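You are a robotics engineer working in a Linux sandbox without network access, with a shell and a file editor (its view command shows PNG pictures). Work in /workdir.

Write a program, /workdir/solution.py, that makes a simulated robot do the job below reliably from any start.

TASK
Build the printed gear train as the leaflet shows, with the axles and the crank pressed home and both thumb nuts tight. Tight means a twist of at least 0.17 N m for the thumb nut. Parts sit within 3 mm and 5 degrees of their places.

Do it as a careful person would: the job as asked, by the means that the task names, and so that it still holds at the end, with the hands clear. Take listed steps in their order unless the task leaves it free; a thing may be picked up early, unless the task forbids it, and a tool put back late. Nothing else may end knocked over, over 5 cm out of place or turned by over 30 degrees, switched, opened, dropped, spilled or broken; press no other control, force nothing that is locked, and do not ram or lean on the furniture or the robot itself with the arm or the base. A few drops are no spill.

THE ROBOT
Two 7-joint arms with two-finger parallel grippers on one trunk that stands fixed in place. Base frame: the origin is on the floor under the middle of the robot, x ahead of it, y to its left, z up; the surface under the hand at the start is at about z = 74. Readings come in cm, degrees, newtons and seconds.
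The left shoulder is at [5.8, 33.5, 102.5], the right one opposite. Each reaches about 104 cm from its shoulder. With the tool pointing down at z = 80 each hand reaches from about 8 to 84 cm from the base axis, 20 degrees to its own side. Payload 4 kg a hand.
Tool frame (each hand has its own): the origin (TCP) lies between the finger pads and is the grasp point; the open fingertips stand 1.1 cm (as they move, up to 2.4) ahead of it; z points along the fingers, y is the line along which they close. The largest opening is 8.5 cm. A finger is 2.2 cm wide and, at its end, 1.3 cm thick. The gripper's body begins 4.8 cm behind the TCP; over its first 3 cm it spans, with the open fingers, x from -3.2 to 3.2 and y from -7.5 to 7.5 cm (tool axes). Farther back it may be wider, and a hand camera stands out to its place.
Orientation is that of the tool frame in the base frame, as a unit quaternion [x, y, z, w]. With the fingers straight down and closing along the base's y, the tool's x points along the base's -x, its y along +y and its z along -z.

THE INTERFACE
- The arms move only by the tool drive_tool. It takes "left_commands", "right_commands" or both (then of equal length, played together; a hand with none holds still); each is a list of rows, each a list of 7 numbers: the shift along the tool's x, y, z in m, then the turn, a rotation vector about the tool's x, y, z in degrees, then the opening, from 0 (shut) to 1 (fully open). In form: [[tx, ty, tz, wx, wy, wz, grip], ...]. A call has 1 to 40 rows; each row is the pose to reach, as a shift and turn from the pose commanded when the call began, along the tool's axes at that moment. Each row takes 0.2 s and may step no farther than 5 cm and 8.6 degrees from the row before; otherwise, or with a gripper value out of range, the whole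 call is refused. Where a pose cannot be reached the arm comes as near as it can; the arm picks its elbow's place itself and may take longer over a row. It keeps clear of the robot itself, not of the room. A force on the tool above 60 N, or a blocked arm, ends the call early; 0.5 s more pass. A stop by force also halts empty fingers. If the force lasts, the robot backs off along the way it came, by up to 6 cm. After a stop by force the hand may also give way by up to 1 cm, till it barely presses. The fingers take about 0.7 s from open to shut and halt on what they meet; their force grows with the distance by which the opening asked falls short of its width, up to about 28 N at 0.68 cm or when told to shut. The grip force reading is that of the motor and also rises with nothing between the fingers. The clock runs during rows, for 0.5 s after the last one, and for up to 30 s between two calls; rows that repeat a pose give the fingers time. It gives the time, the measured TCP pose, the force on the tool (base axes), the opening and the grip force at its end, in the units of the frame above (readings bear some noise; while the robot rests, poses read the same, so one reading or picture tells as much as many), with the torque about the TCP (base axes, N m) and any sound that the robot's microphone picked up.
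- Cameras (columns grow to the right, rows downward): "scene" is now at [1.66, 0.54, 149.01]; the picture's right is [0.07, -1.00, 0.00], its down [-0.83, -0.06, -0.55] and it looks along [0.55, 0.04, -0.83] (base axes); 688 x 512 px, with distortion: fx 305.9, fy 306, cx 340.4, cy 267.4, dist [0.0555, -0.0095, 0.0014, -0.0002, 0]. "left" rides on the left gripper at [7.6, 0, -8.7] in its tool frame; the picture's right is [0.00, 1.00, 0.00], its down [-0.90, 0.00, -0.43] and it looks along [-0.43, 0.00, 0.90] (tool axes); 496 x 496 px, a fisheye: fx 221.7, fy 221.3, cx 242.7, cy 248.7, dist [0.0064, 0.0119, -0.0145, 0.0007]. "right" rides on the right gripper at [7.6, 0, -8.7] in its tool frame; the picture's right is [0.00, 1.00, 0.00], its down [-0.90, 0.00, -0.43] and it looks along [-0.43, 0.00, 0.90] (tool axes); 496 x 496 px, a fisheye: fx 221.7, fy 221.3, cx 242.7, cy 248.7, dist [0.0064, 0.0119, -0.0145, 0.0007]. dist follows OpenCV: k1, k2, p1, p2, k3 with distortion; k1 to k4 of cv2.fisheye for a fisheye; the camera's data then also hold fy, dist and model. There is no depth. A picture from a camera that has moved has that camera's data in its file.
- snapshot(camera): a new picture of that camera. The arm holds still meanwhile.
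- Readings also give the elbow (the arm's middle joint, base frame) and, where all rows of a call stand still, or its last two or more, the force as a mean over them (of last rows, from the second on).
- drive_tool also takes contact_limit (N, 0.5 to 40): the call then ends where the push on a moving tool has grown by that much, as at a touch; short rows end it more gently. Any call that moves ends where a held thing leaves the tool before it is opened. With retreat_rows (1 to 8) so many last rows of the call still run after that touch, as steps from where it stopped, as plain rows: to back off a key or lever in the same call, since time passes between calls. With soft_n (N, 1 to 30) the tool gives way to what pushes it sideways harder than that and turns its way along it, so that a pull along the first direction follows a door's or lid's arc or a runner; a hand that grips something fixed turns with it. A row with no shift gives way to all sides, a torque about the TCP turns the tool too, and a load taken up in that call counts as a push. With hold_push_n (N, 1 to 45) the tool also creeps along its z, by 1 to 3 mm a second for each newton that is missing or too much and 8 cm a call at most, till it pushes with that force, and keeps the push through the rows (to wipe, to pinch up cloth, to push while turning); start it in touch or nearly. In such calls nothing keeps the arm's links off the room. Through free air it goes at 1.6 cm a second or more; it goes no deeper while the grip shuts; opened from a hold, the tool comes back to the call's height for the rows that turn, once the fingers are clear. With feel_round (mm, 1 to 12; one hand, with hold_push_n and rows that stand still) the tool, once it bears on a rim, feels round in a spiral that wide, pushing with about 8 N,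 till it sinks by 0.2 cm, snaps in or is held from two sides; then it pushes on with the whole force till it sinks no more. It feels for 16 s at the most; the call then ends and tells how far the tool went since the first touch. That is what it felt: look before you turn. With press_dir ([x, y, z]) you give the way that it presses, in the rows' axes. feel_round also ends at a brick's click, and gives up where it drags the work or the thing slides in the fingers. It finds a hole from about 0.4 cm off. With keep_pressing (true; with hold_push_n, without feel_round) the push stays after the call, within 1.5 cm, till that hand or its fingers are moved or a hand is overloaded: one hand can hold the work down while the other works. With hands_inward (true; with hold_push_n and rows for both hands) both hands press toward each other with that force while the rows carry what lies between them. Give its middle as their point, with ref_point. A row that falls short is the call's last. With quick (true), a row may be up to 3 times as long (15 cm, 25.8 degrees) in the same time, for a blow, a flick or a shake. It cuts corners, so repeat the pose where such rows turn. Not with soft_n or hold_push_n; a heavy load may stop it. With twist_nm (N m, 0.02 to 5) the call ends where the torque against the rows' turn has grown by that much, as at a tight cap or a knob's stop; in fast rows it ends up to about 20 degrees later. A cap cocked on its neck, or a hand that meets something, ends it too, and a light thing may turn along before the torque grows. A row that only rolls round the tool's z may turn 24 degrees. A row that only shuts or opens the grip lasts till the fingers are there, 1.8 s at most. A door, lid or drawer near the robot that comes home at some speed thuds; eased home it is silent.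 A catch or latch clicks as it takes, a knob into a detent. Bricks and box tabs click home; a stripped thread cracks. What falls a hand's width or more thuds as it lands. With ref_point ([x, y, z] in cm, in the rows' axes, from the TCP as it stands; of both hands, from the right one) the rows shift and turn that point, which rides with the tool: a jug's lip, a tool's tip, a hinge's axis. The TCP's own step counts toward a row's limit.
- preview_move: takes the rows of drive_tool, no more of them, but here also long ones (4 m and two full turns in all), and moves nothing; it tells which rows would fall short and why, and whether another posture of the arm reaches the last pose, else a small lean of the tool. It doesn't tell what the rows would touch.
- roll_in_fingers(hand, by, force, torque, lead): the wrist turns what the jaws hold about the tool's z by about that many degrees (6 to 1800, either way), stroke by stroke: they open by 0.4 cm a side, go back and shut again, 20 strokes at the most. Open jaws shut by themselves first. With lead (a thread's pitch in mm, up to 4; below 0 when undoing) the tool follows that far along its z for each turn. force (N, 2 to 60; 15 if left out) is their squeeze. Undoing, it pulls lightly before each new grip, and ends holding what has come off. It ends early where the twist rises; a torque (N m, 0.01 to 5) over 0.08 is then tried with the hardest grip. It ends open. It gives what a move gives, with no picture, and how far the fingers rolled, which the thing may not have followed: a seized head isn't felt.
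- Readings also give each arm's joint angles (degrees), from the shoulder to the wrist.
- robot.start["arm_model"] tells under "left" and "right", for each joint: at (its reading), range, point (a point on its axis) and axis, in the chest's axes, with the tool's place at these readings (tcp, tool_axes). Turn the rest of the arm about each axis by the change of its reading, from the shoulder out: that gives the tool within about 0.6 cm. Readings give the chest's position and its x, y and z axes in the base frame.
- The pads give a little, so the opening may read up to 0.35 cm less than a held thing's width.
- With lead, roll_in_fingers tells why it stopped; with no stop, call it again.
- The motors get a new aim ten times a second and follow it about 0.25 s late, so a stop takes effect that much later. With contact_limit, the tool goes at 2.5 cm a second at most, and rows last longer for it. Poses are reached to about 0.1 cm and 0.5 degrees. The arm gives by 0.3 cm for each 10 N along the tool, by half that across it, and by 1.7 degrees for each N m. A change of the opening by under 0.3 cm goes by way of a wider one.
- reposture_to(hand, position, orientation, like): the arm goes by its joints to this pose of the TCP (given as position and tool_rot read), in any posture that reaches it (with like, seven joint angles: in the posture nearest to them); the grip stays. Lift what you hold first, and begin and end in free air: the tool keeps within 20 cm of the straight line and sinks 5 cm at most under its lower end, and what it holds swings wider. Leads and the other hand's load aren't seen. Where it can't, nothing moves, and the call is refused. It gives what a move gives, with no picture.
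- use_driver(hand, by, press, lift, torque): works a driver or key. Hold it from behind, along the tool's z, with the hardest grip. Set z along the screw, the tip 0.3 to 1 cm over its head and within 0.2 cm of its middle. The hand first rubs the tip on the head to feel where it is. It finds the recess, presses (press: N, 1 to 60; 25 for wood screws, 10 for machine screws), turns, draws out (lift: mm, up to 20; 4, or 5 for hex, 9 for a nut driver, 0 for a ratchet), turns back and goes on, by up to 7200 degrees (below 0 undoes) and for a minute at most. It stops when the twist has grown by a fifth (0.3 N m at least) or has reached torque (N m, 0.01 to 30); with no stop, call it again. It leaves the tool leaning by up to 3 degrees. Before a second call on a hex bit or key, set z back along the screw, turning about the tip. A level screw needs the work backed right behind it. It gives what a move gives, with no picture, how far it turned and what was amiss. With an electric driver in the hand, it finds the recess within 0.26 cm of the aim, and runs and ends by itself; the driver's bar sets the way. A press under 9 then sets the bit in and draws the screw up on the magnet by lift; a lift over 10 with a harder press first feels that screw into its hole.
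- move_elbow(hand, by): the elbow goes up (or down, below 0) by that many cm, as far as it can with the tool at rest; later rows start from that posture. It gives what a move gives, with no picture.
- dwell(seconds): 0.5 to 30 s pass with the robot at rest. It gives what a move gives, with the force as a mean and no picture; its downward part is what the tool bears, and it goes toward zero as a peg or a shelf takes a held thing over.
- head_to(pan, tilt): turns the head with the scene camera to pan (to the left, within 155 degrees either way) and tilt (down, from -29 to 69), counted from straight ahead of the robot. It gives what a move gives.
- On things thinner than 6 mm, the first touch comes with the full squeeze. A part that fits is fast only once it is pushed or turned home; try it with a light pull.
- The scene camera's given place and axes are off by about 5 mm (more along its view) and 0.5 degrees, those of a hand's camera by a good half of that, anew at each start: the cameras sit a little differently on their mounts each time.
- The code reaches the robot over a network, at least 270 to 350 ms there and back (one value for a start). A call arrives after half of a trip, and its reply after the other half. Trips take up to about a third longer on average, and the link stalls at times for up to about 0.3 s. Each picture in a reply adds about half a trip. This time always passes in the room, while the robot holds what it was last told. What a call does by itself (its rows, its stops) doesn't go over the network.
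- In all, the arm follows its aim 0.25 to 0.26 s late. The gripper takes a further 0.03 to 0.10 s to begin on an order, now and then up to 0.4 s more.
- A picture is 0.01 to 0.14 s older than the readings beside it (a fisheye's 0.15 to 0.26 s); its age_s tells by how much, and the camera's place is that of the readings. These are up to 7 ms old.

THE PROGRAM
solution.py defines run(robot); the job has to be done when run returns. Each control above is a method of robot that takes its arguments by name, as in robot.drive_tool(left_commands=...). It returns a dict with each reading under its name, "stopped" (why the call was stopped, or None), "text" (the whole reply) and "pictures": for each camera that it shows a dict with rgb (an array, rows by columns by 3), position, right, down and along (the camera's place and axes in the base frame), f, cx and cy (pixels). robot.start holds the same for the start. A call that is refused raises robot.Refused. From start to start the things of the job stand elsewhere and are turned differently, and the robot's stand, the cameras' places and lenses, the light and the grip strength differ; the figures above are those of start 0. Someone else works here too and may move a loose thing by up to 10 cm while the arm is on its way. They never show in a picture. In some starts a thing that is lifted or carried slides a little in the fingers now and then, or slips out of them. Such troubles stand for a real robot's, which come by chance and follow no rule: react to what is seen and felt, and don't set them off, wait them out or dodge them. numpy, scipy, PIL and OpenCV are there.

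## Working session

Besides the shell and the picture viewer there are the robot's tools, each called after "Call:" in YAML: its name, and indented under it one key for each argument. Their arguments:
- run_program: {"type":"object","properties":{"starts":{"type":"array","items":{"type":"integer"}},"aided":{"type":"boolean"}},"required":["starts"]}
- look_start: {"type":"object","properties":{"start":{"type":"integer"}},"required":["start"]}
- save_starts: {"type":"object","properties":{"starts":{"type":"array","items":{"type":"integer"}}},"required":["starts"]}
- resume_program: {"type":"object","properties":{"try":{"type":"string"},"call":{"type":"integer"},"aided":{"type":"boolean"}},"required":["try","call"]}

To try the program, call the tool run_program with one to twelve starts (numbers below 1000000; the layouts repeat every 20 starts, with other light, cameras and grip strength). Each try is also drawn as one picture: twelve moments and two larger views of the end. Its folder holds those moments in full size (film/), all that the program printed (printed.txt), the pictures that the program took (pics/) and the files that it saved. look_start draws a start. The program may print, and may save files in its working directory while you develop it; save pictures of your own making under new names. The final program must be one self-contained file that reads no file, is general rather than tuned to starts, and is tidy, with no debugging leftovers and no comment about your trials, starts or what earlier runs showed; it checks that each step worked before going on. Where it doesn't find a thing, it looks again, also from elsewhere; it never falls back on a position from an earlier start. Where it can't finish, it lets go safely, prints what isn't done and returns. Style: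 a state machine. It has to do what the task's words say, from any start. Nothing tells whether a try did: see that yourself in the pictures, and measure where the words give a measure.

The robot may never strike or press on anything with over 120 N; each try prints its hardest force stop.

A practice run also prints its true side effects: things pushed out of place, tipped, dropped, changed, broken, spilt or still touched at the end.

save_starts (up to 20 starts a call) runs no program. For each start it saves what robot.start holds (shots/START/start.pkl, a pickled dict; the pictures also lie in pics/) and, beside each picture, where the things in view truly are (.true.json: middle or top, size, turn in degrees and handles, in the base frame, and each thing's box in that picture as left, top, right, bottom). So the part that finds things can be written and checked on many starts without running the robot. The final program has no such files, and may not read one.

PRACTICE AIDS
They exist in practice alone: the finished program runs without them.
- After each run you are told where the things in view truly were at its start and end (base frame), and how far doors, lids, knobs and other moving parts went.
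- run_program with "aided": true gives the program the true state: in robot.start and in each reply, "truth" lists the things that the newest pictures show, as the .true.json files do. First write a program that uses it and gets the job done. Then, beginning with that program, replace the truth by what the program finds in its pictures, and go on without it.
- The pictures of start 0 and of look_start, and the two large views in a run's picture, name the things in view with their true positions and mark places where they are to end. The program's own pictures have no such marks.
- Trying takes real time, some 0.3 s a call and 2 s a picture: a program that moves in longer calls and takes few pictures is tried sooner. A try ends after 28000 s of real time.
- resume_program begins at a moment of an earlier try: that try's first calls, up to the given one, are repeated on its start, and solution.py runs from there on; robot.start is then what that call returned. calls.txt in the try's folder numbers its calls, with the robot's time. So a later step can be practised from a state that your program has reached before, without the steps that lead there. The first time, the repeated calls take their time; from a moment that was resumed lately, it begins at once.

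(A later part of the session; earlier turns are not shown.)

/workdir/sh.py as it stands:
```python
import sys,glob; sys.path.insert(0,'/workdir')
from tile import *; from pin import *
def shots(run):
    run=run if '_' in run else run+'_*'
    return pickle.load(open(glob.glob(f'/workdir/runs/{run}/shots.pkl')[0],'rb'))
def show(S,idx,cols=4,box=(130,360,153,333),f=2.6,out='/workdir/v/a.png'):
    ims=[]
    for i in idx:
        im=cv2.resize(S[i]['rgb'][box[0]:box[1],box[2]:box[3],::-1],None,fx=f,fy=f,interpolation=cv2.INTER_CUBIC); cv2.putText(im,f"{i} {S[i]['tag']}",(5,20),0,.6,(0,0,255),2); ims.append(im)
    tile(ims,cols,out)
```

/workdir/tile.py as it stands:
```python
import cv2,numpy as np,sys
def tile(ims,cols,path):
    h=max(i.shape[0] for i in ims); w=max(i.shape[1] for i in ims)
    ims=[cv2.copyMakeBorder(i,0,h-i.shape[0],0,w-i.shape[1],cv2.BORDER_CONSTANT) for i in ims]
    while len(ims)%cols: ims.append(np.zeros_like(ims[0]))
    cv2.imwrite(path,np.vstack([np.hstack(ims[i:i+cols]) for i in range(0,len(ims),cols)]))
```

View /workdir/v/a.png

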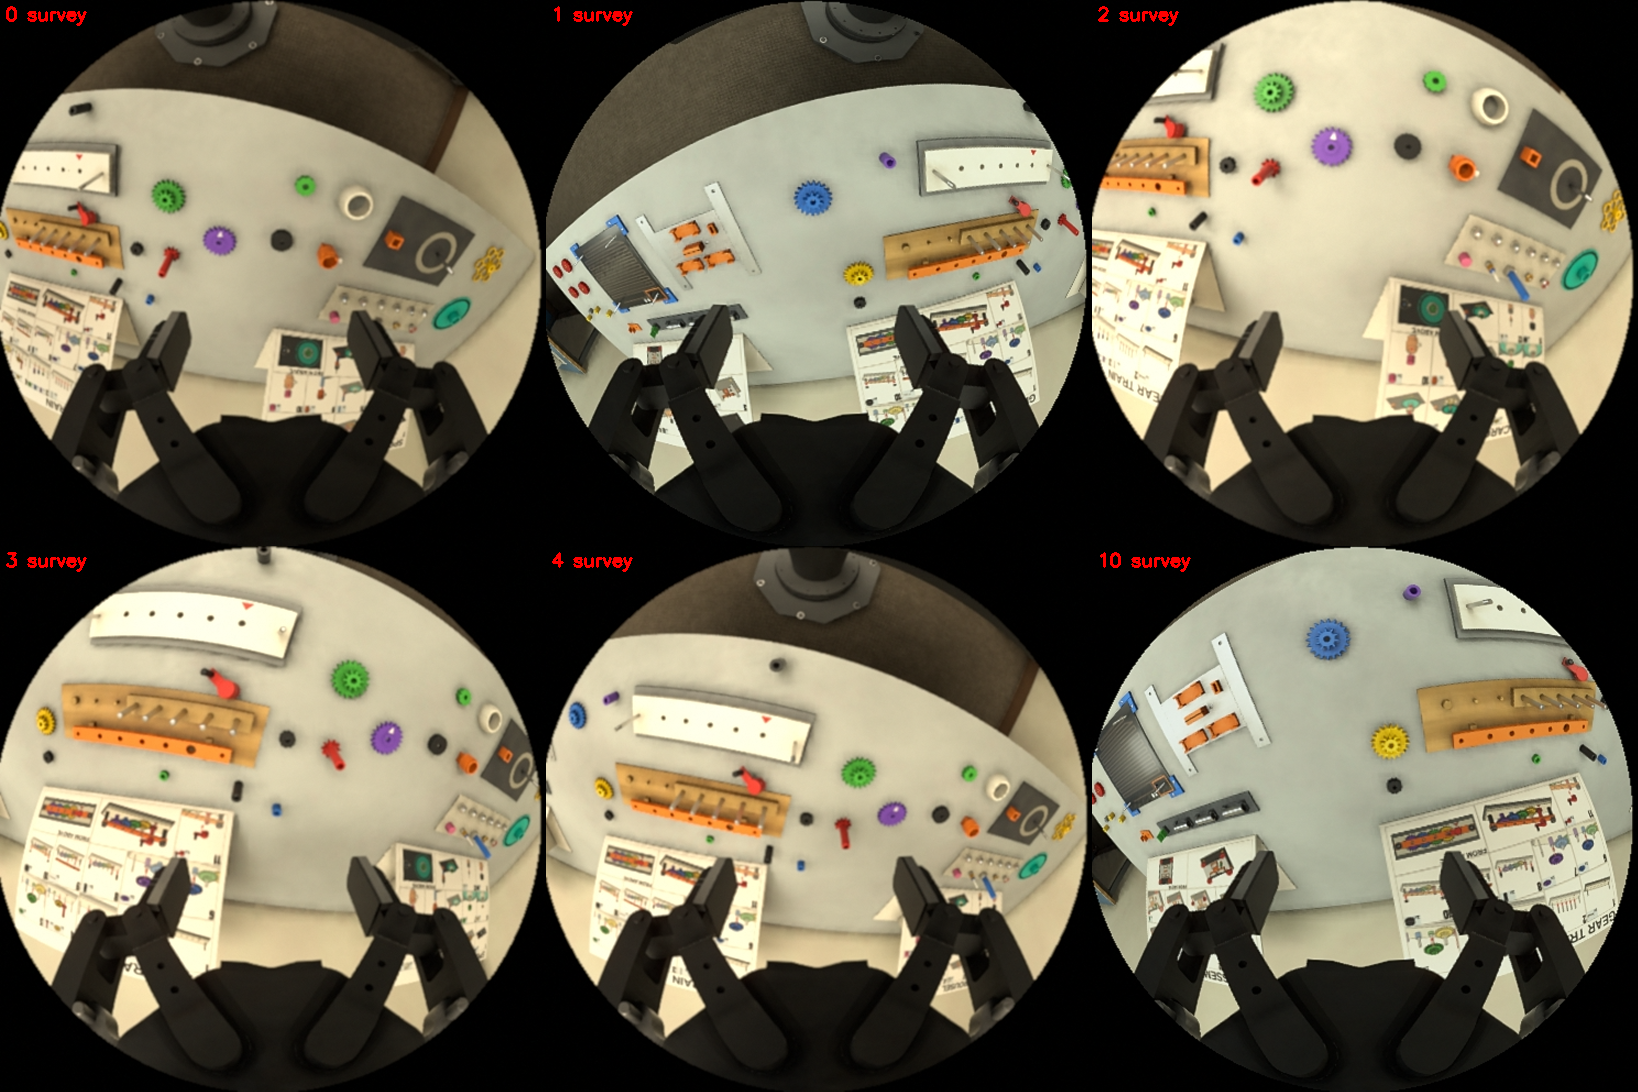

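View /workdir/v/b.png

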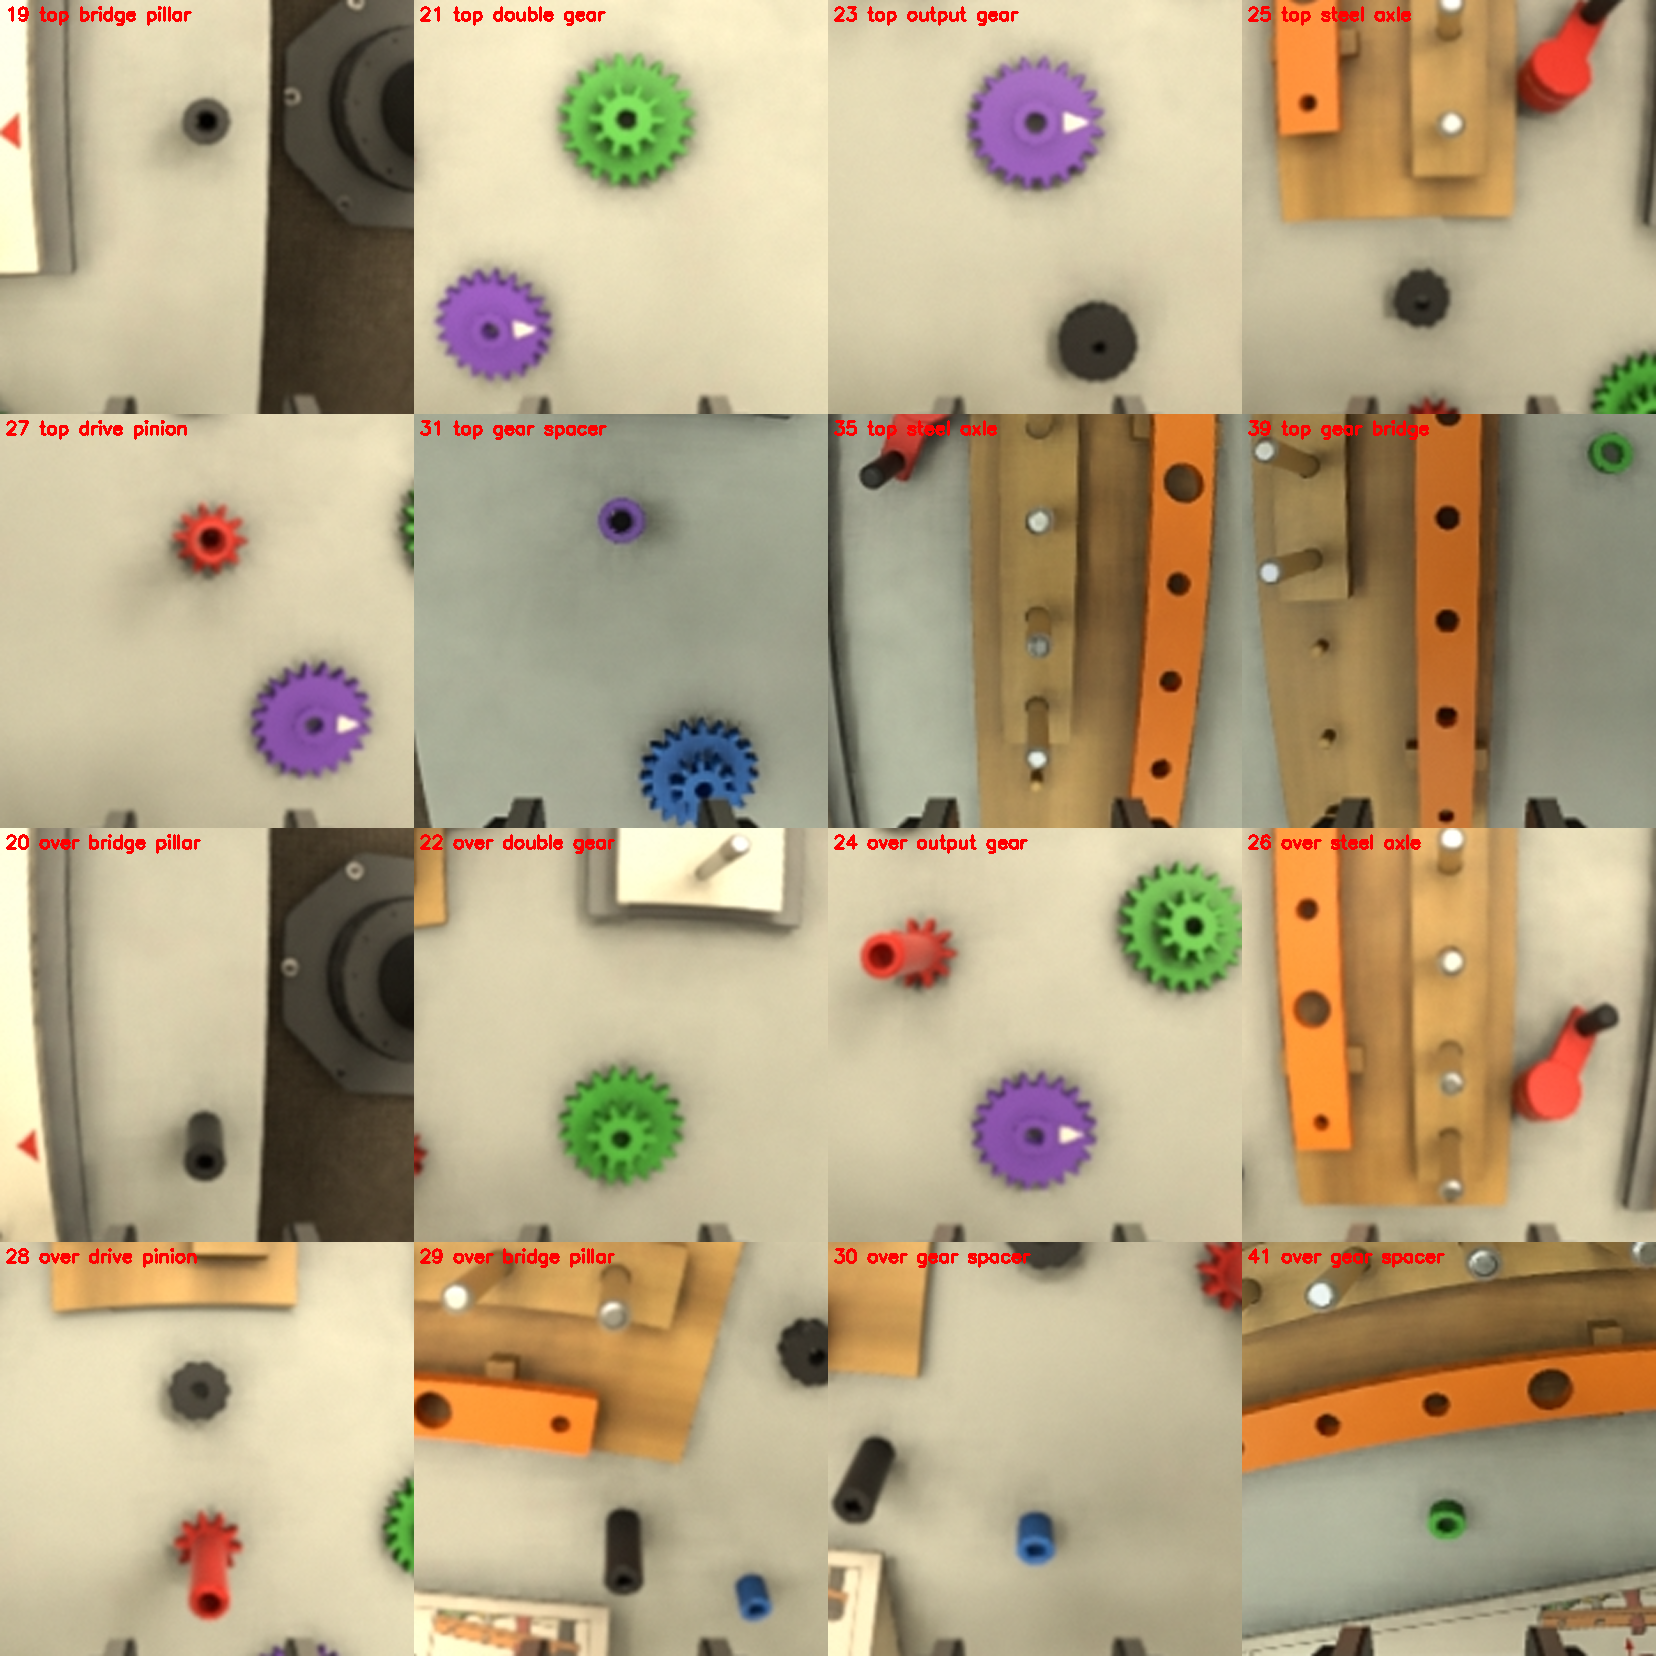

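```bash
cd /workdir; python3 - <<'E'
from sh import *
S=shots('008'); S9=shots('009')
print([(i,s['tag']) for i,s in enumerate(S9)])
A=[S[i] for i in (0,2,6,7,8,10,12,18)]+[s for s in S9 if s['tag'] in('axles','bridge')][:4]
show(A,range(len(A)),4,(110,370,153,333),2.2)
E
```

```text
[(0, 'truth'), (1, 'over'), (2, 'down'), (3, 'truth'), (4, 'over'), (5, 'down'), (6, 'truth'), (7, 'over'), (8, 'down'), (9, 'truth'), (10, 'over'), (11, 'over'), (12, 'axles'), (13, 'axles'), (14, 'axles'), (15, 'truth'), (16, 'bridge'), (17, 'over'), (18, 'touch'), (19, 'truth')]
```

View /workdir/v/a.png

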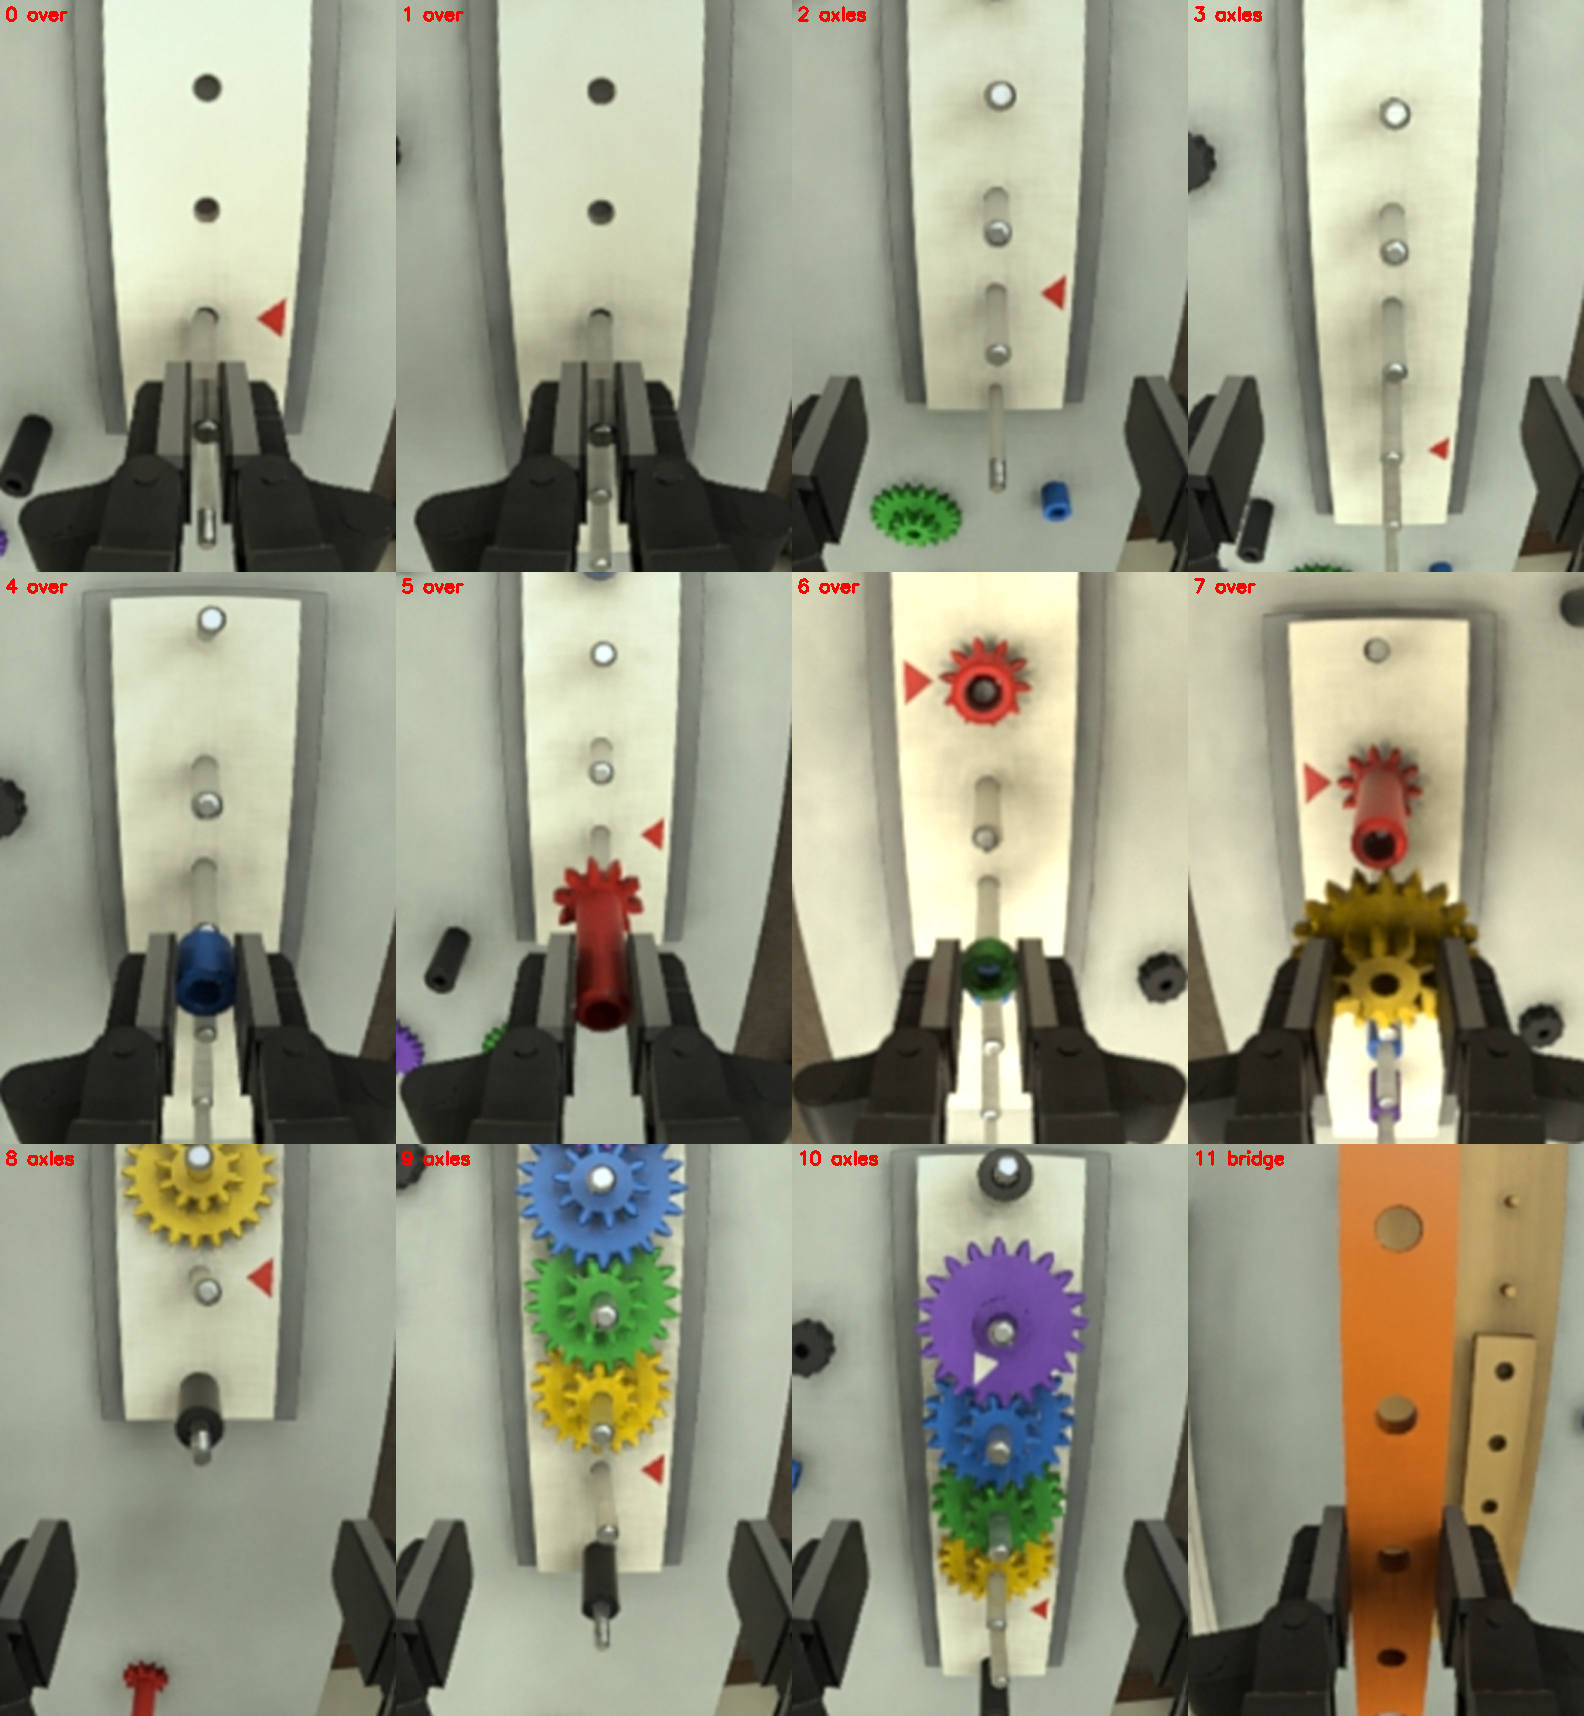

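```bash
mkdir -p /workdir/src; cd /workdir; cat > src/10_head.py <<'E'
import cv2
import numpy as np
from scipy.ndimage import gaussian_filter1d
from scipy.optimize import least_squares
from scipy.spatial.transform import Rotation as Rot

UP = np.array([0.0, 0.0, 1.0])
DOWN = Rot.from_quat([0, 1, 0, 0])
CAMERA_IN_TOOL = np.array([7.6, 0.0, -8.7])


def spin(degrees):
    return Rot.from_euler("z", degrees, degrees=True)


def facing(yaw, pitch=0.0):
    """Tool orientation: fingers down, turned by yaw, then leant toward the camera's side by pitch."""
    return spin(yaw) * Rot.from_euler("y", -pitch, degrees=True) * DOWN


def swing(a, b):
    """The least rotation that takes the direction a to the direction b."""
    axis = np.cross(a, b)
    size = np.linalg.norm(axis)
    if size < 1e-9:
        return Rot.from_rotvec([0.0 if np.dot(a, b) > 0 else np.pi, 0, 0])
    return Rot.from_rotvec(axis / size * np.arctan2(size, np.dot(a, b)))


def bearing(v):
    return float(np.degrees(np.arctan2(v[1], v[0])))


def wrap(degrees):
    return (degrees + 180.0) % 360.0 - 180.0


def at(point, z):
    return np.array([point[0], point[1], z], float)


def tip_length(width):
    """How far the fingertips stand ahead of the TCP at this opening."""
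    return float(np.sqrt(5.71 ** 2 - (width / 2 - 0.49) ** 2) - 3.27)


class Trouble(Exception):
    """A step did not work out."""


class Slipped(Trouble):
    """The held part has left the fingers."""


class OutOfReach(Trouble):
    """The arm fell short of a pose."""
E
cat > src/50_hand.py <<'E'


class Hand:
    """One arm. Rows are relative to the commanded pose, so that pose is tracked here."""

    FULL_OPENING = 8.6
    UPPER_ARM, FOREARM, WRIST_TO_TCP = 42.1, 31.4, 31.0

    def __init__(self, robot, name):
        self.robot, self.name = robot, name
        self.side = 1 if name == "left" else -1
        self.reply = robot.start
        self.shoulder = np.add(robot.start["chest position"], robot.start["arm_model"][name]["point"][1])
        self.aim, self.turn = self.position, self.rotation
        self.doubt = 0.05
        self.opening = self.width
        self.mount = np.zeros(6)

    def reading(self, key):
        return np.array(self.reply[f"{self.name}_{key}"], float)

    position = property(lambda self: self.reading("position"))
    rotation = property(lambda self: Rot.from_quat(self.reading("tool_rot")))
    force = property(lambda self: self.reading("contact_force"))
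    width = property(lambda self: float(self.reading("gripper_width")))

    def split(self, rotation):
        """An orientation as its lean and its yaw, the yaw counted the way that the wrist can roll."""
        lean = swing(-UP, rotation.apply(UP))
        yaw = bearing((lean.inv() * rotation).apply([-1, 0, 0]))
        return lean.as_rotvec(), self.side * ((self.side * yaw + 35) % 360 - 35)

    def reaches(self, position, rotation):
        along = rotation.apply(UP)
        span = position - self.WRIST_TO_TCP * along - self.shoulder
        length = np.linalg.norm(span)
        if not 26.5 < length < 72.6:
            return False
        upward = UP - span * span[2] / length ** 2
        bend = np.arccos((length ** 2 + self.FOREARM ** 2 - self.UPPER_ARM ** 2) / (2 * length * self.FOREARM))
        forearm = span / length * np.cos(bend) - upward / np.linalg.norm(upward) * np.sin(bend)
        roll = self.side * self.split(rotation)[1] - 0.6 * self.side * bearing(span)
        return forearm @ along > np.cos(np.radians(111)) and -8 < roll < 295

    def steps(self, start, goal, pace):
        """Poses along a straight line, each within a row's limits of the one before."""
        (lean0, yaw0), (lean1, yaw1) = self.split(start[1]), self.split(goal[1])
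        degrees = abs(yaw1 - yaw0) + np.degrees(np.linalg.norm(lean1 - lean0))
        count = int(max(1, np.ceil(np.linalg.norm(goal[0] - start[0]) / pace - 1e-6), np.ceil(degrees / 8.2)))
        return [(start[0] + (goal[0] - start[0]) * t,
                 Rot.from_rotvec(lean0 + (lean1 - lean0) * t) * facing(yaw0 + (yaw1 - yaw0) * t))
                for t in np.arange(1, count + 1) / count]

    def play(self, poses, **options):
        """Drives through the poses, in as many calls as it takes. Returns why it stopped, or None."""
        while poses:
            rows, back = [], self.turn.inv()
            for position, rotation in poses[:40]:
                turn = (back * rotation).as_rotvec(degrees=True)
                if np.linalg.norm(turn) > 170:
                    break
                rows.append([*(back.apply(position - self.aim) / 100), *turn,
                             float(np.clip(self.opening / self.FULL_OPENING, 0, 1))])
            done, poses = poses[:len(rows)], poses[len(rows):]
            self.reply = self.robot.drive_tool(**{f"{self.name}_commands": rows}, **options)
            stopped, text = self.reply["stopped"], self.reply["text"]
            if stopped or "out of reach" in text or "hold_push_n" in options:
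                self.adopt()
                if "out of reach" in text:
                    raise OutOfReach(f"the {self.name} hand cannot reach its goal")
                return stopped
            self.track(done)
        return None

    def adopt(self):
        """After a stop the commanded pose is where the tool is, and deeper by what the arm gives."""
        self.aim, self.turn = self.position - 0.05 * max(0.0, self.force[2]) * UP, self.rotation
        self.doubt = 0.2

    def track(self, done):
        """Blends the commanded pose, known by dead reckoning, with the measured one."""
        self.doubt = np.hypot(self.doubt, 0.002 * np.linalg.norm(done[-1][0] - self.aim))
        recent = ([self.aim] + [position for position, _ in done])[-3:]
        self.aim, self.turn = done[-1]
        if np.linalg.norm(self.force) < 2.5:
            noise = 0.05 if np.linalg.norm(recent[-1] - recent[0]) < 1.1 else 0.25
            gain = self.doubt ** 2 / (self.doubt ** 2 + noise ** 2)
            self.aim = self.aim + gain * (self.position - self.aim)
            self.turn = Rot.from_rotvec(max(gain, 0.3) * (self.rotation * self.turn.inv()).as_rotvec()) * self.turn
            self.doubt *= np.sqrt(1 - gain)

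    def move(self, position=None, rotation=None, pace=4.5, rest=0, **options):
        goal = (self.aim if position is None else np.array(position, float), self.turn if rotation is None else rotation)
        return self.play(self.steps((self.aim, self.turn), goal, pace) + [goal] * rest, **options)

    def travel(self, position, rotation, height):
        """Straight up to the height, across, and straight down to the pose."""
        position = np.array(position, float)
        here, poses = (self.aim, self.turn), []
        corners = [(at(self.aim, height), self.turn, 2.5)] if self.aim[2] < height - 0.3 else []
        if position[2] < height - 0.3:
            corners += [(at(position, height), rotation, 4.5), (position, rotation, 2.0)]
        else:
            corners += [(position, rotation, 4.5)]
        for point, turn, pace in corners:
            poses += self.steps(here, (point, turn), pace) + [(point, turn)] * 2
            here = (point, turn)
        stopped = self.play(poses)
        if stopped:
            raise Trouble(f"the {self.name} hand was stopped on its way: {stopped}")

    def set_opening(self, opening):
        self.opening = opening
        self.move(rest=1)
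E
cat > src/dev_common.py <<'E'


import pickle as _pk, time as _tm, traceback as _tb
np.set_printoptions(precision=2, suppress=True, linewidth=200)
_LOG = open('log.txt', 'w'); _SH = open('shots.pks', 'wb'); _ST = dict(n=0, truth=[], last=None, tag='')
def log(*a): print(f"{(_ST['last'] or {}).get('time_s', 0):6.1f}", *a, file=_LOG, flush=True)
class Spy:
    def __init__(s, robot): s.r = robot; s.start = robot.start; s.Refused = robot.Refused; _ST['last'] = robot.start
    def __getattr__(s, name):
        f = getattr(s.r, name)
        def call(**kw):
            r = f(**kw)
            if name == 'snapshot':
                cam = kw['camera']; p = dict(r['pictures'][cam]); l = _ST['last']
                p['rgb'] = cv2.imencode('.png', np.asarray(p['rgb']), [cv2.IMWRITE_PNG_COMPRESSION, 1])[1]
                p.update(tag=_ST['tag'], hand=cam, truth=r.get('truth'), t=l['time_s'])
                if cam != 'scene': p.update(tcp=np.array(l[cam + '_position']), quat=l[cam + '_tool_rot'], width=l[cam + '_gripper_width'])
                _pk.dump(p, _SH); _SH.flush(); _ST['truth'] = r.get('truth') or []; log('snap', _ST['n'], cam, _ST['tag']); _ST['n'] += 1
                return r
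            if 'time_s' not in r: return r
            _ST['last'] = r
            h = kw.get('hand') or ('left' if 'left_commands' in kw else 'right')
            ex = [l for l in r['text'].split('\n') if not l.startswith(('time_s', 'left_', 'right_', 'chest', 'head', 'stopped')) and 'joints allow' not in l]
            o = {k: v for k, v in kw.items() if 'commands' not in k and k != 'hand'}
            log(' ', h[0], len(kw.get(h + '_commands', [])) or name, o or '', np.array(r[h + '_position']), 'F', np.array(r[h + '_contact_force']), 'w', r[h + '_gripper_width'], 'q7', r[h + '_joint angles'][6], r['stopped'] or '', ex or '')
            return r
        return call
E
cat > src/exp_carry.py <<'E'
def run(robot):
    rb=Spy(robot); L,R=Hand(rb,'left'),Hand(rb,'right'); T=[]
    def look(a,tag):
        _ST['tag']=tag; rb.snapshot(camera=a.name)
        for t in _ST['truth']:
            if not any(u['name']==t['name'] and np.linalg.norm(np.subtract(u['centre'],t['centre']))<0.5 for u in T) and tag in('survey','calib'): T.append(t); log('new',t['name'],t['centre'],t['yaw'],t['tilt'])
    def near(t,c): 
        c_=[u for u in _ST['truth'] if u['name']==t['name'] and abs(u['size'][2]-t['size'][2])<.15]
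        return min(c_,key=lambda u:np.linalg.norm(np.subtract(u['centre'],c))) if c_ else None
    def cam(xy,z,r): return at(np.array(xy[:2])-r.apply(CAMERA_IN_TOOL)[:2],z)
    H=(L,R)
    for a in H: a.travel([43,a.side*32,100],facing(a.side*15,15),90); look(a,'survey')
    base=np.array([t for t in T if 'base' in t['name']][0]['centre'])
    for a in H:
        s=a.side
        for xy in ((base[0]+12,s*32),(base[0]+12,s*10),(43,s*10)): a.travel([*xy,100],facing(s*15,15),90); look(a,'survey')
        for yaw,pitch in ((20,0),(20,22),(110,0),(200,-22),(200,0)):
            r=facing(s*yaw,pitch); p=cam(base[:2]+facing(s*yaw).apply([1,0,0])[:2]*0.3*pitch,90 if pitch>0 else 88,r)
            if a.reaches(p,r):
                try: a.travel(p,r,86); look(a,'calib')
                except OutOfReach: print('calib reach',a.name,yaw,pitch)
            else: log('skip',a.name,yaw,pitch)
        a.travel([43,s*32,100],facing(s*15,15),90)
    bridge=[t for t in T if t['name']=='gear bridge'][0]['centre']
    things=[t for t in T if 'base' not in t['name'] and t['tilt']<3 and t['centre'][0]<=bridge[0]]
    ax=[t for t in things if 'axle' in t['name']]
    things=[t for t in things if 'axle' not in t['name']]+ax[:2]
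    G={'pillar':(75.8,1.6),'pinion':(77.8,1.4),'spacer':(74.15,1.6),'double':(75.0,2.9),'output':(74.15,5.4),'gear bridge':(75,2.2),'axle':(78.3,.8),'nut':(74.15,2.3)}
    out=[]
    for a in H:
        s=a.side
        for t in [t for t in things if (t['centre'][1]>=0)==(s>0)]:
            k=[k for k in G if k in t['name']]
            if not k: continue
            k=k[-1] if 'pillar' not in k else 'pillar'; zt,w=G[k]; c=np.array(t['centre'])
            mid=abs(c[1]-base[1])<19 and k not in('axle','gear bridge')
            r=facing(s*(12 if mid else 90)) if k!='gear bridge' else facing(s*90+wrap(t['yaw']+90))
            if mid and abs(c[0]-base[0])<7.5: continue
            if not(a.reaches(at(c,88),r) and a.reaches(cam(c,86,r),r) and a.reaches(at(c,77),r)): log('skip',k); continue
            try:
                a.opening=w+1.4; a.travel(cam(c,86,r),r,86); look(a,'top '+k); u=near(t,c); m=''
                if u and np.linalg.norm(u['centre']-c)>.15: m+=f" moved1 {np.array(u['centre'])-c}"; c=np.array(u['centre'])
                a.travel(at(c,max(t['foot_top_z'][1]+3.4,83)),r,86); look(a,'over '+k); u=near(t,c)
                if u and np.linalg.norm(u['centre']-c)>.15: out.append(k+m+f" moved2 {np.array(u['centre'])-c}"); continue
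                g=at(c,zt+tip_length(w))
                if a.move(g,pace=0.5,rest=1,contact_limit=5): out.append(k+' bump'); continue
                a.set_opening(0); look(a,'grip '+k); u=near(t,c)
                def rel():
                    u=near(t,a.position)
                    return np.r_[a.rotation.inv().apply(u['centre']-a.position),u['tilt']] if u else np.full(4,np.nan)
                r0=rel(); z=a.aim[2]+83.2-74; D=[]
                a.travel(at(c,z),r,z); look(a,'lift '+k); D.append(rel()-r0)
                r2=facing(s*90); a.travel(at(base+[0,s*7,0],z),r2,z); look(a,'carry '+k); D.append(rel()-r0)
                a.travel(at(c,z),r,z); look(a,'back '+k); D.append(rel()-r0)
                log('slide',k,*D)
                if np.nanmax(np.abs(D)*[1,1,1,.1])>.14: m+=' slide '+' '.join(str(d) for d in D)
                if k=='axle' or k=='gear bridge': a.move(g+[0,0,2],pace=2,rest=2); st=a.move(g-[0,0,.1],pace=.3,contact_limit=3)
                else: a.move(g+[0,0,1.5],pace=2,rest=1); a.move(g-[0,0,.1],pace=.3,contact_limit=3)
                if k=='axle' and a.position[2]>g[2]+.4: a.move(rest=3,hold_push_n=6,feel_round=4)
                a.set_opening(w+1.2); a.travel(at(a.aim,86),r,86)
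                out.append(k+m)
            except Trouble as e:
                look(a,'trouble '+k); u=near(t,a.position); out.append(f"{k} TROUBLE {str(e)[:150]} at {a.position} -> {u and (u['centre'],u['tilt'])}"); a.opening=5
        a.travel([43,s*32,100],facing(s*15,15),90)
    print(' | '.join(out))
E
cat src/10_head.py src/50_hand.py src/dev_common.py src/exp_carry.py > solution.py; python3 -c "import solution"; rm -f log.txt shots.pks
```

```text
(no output)
```

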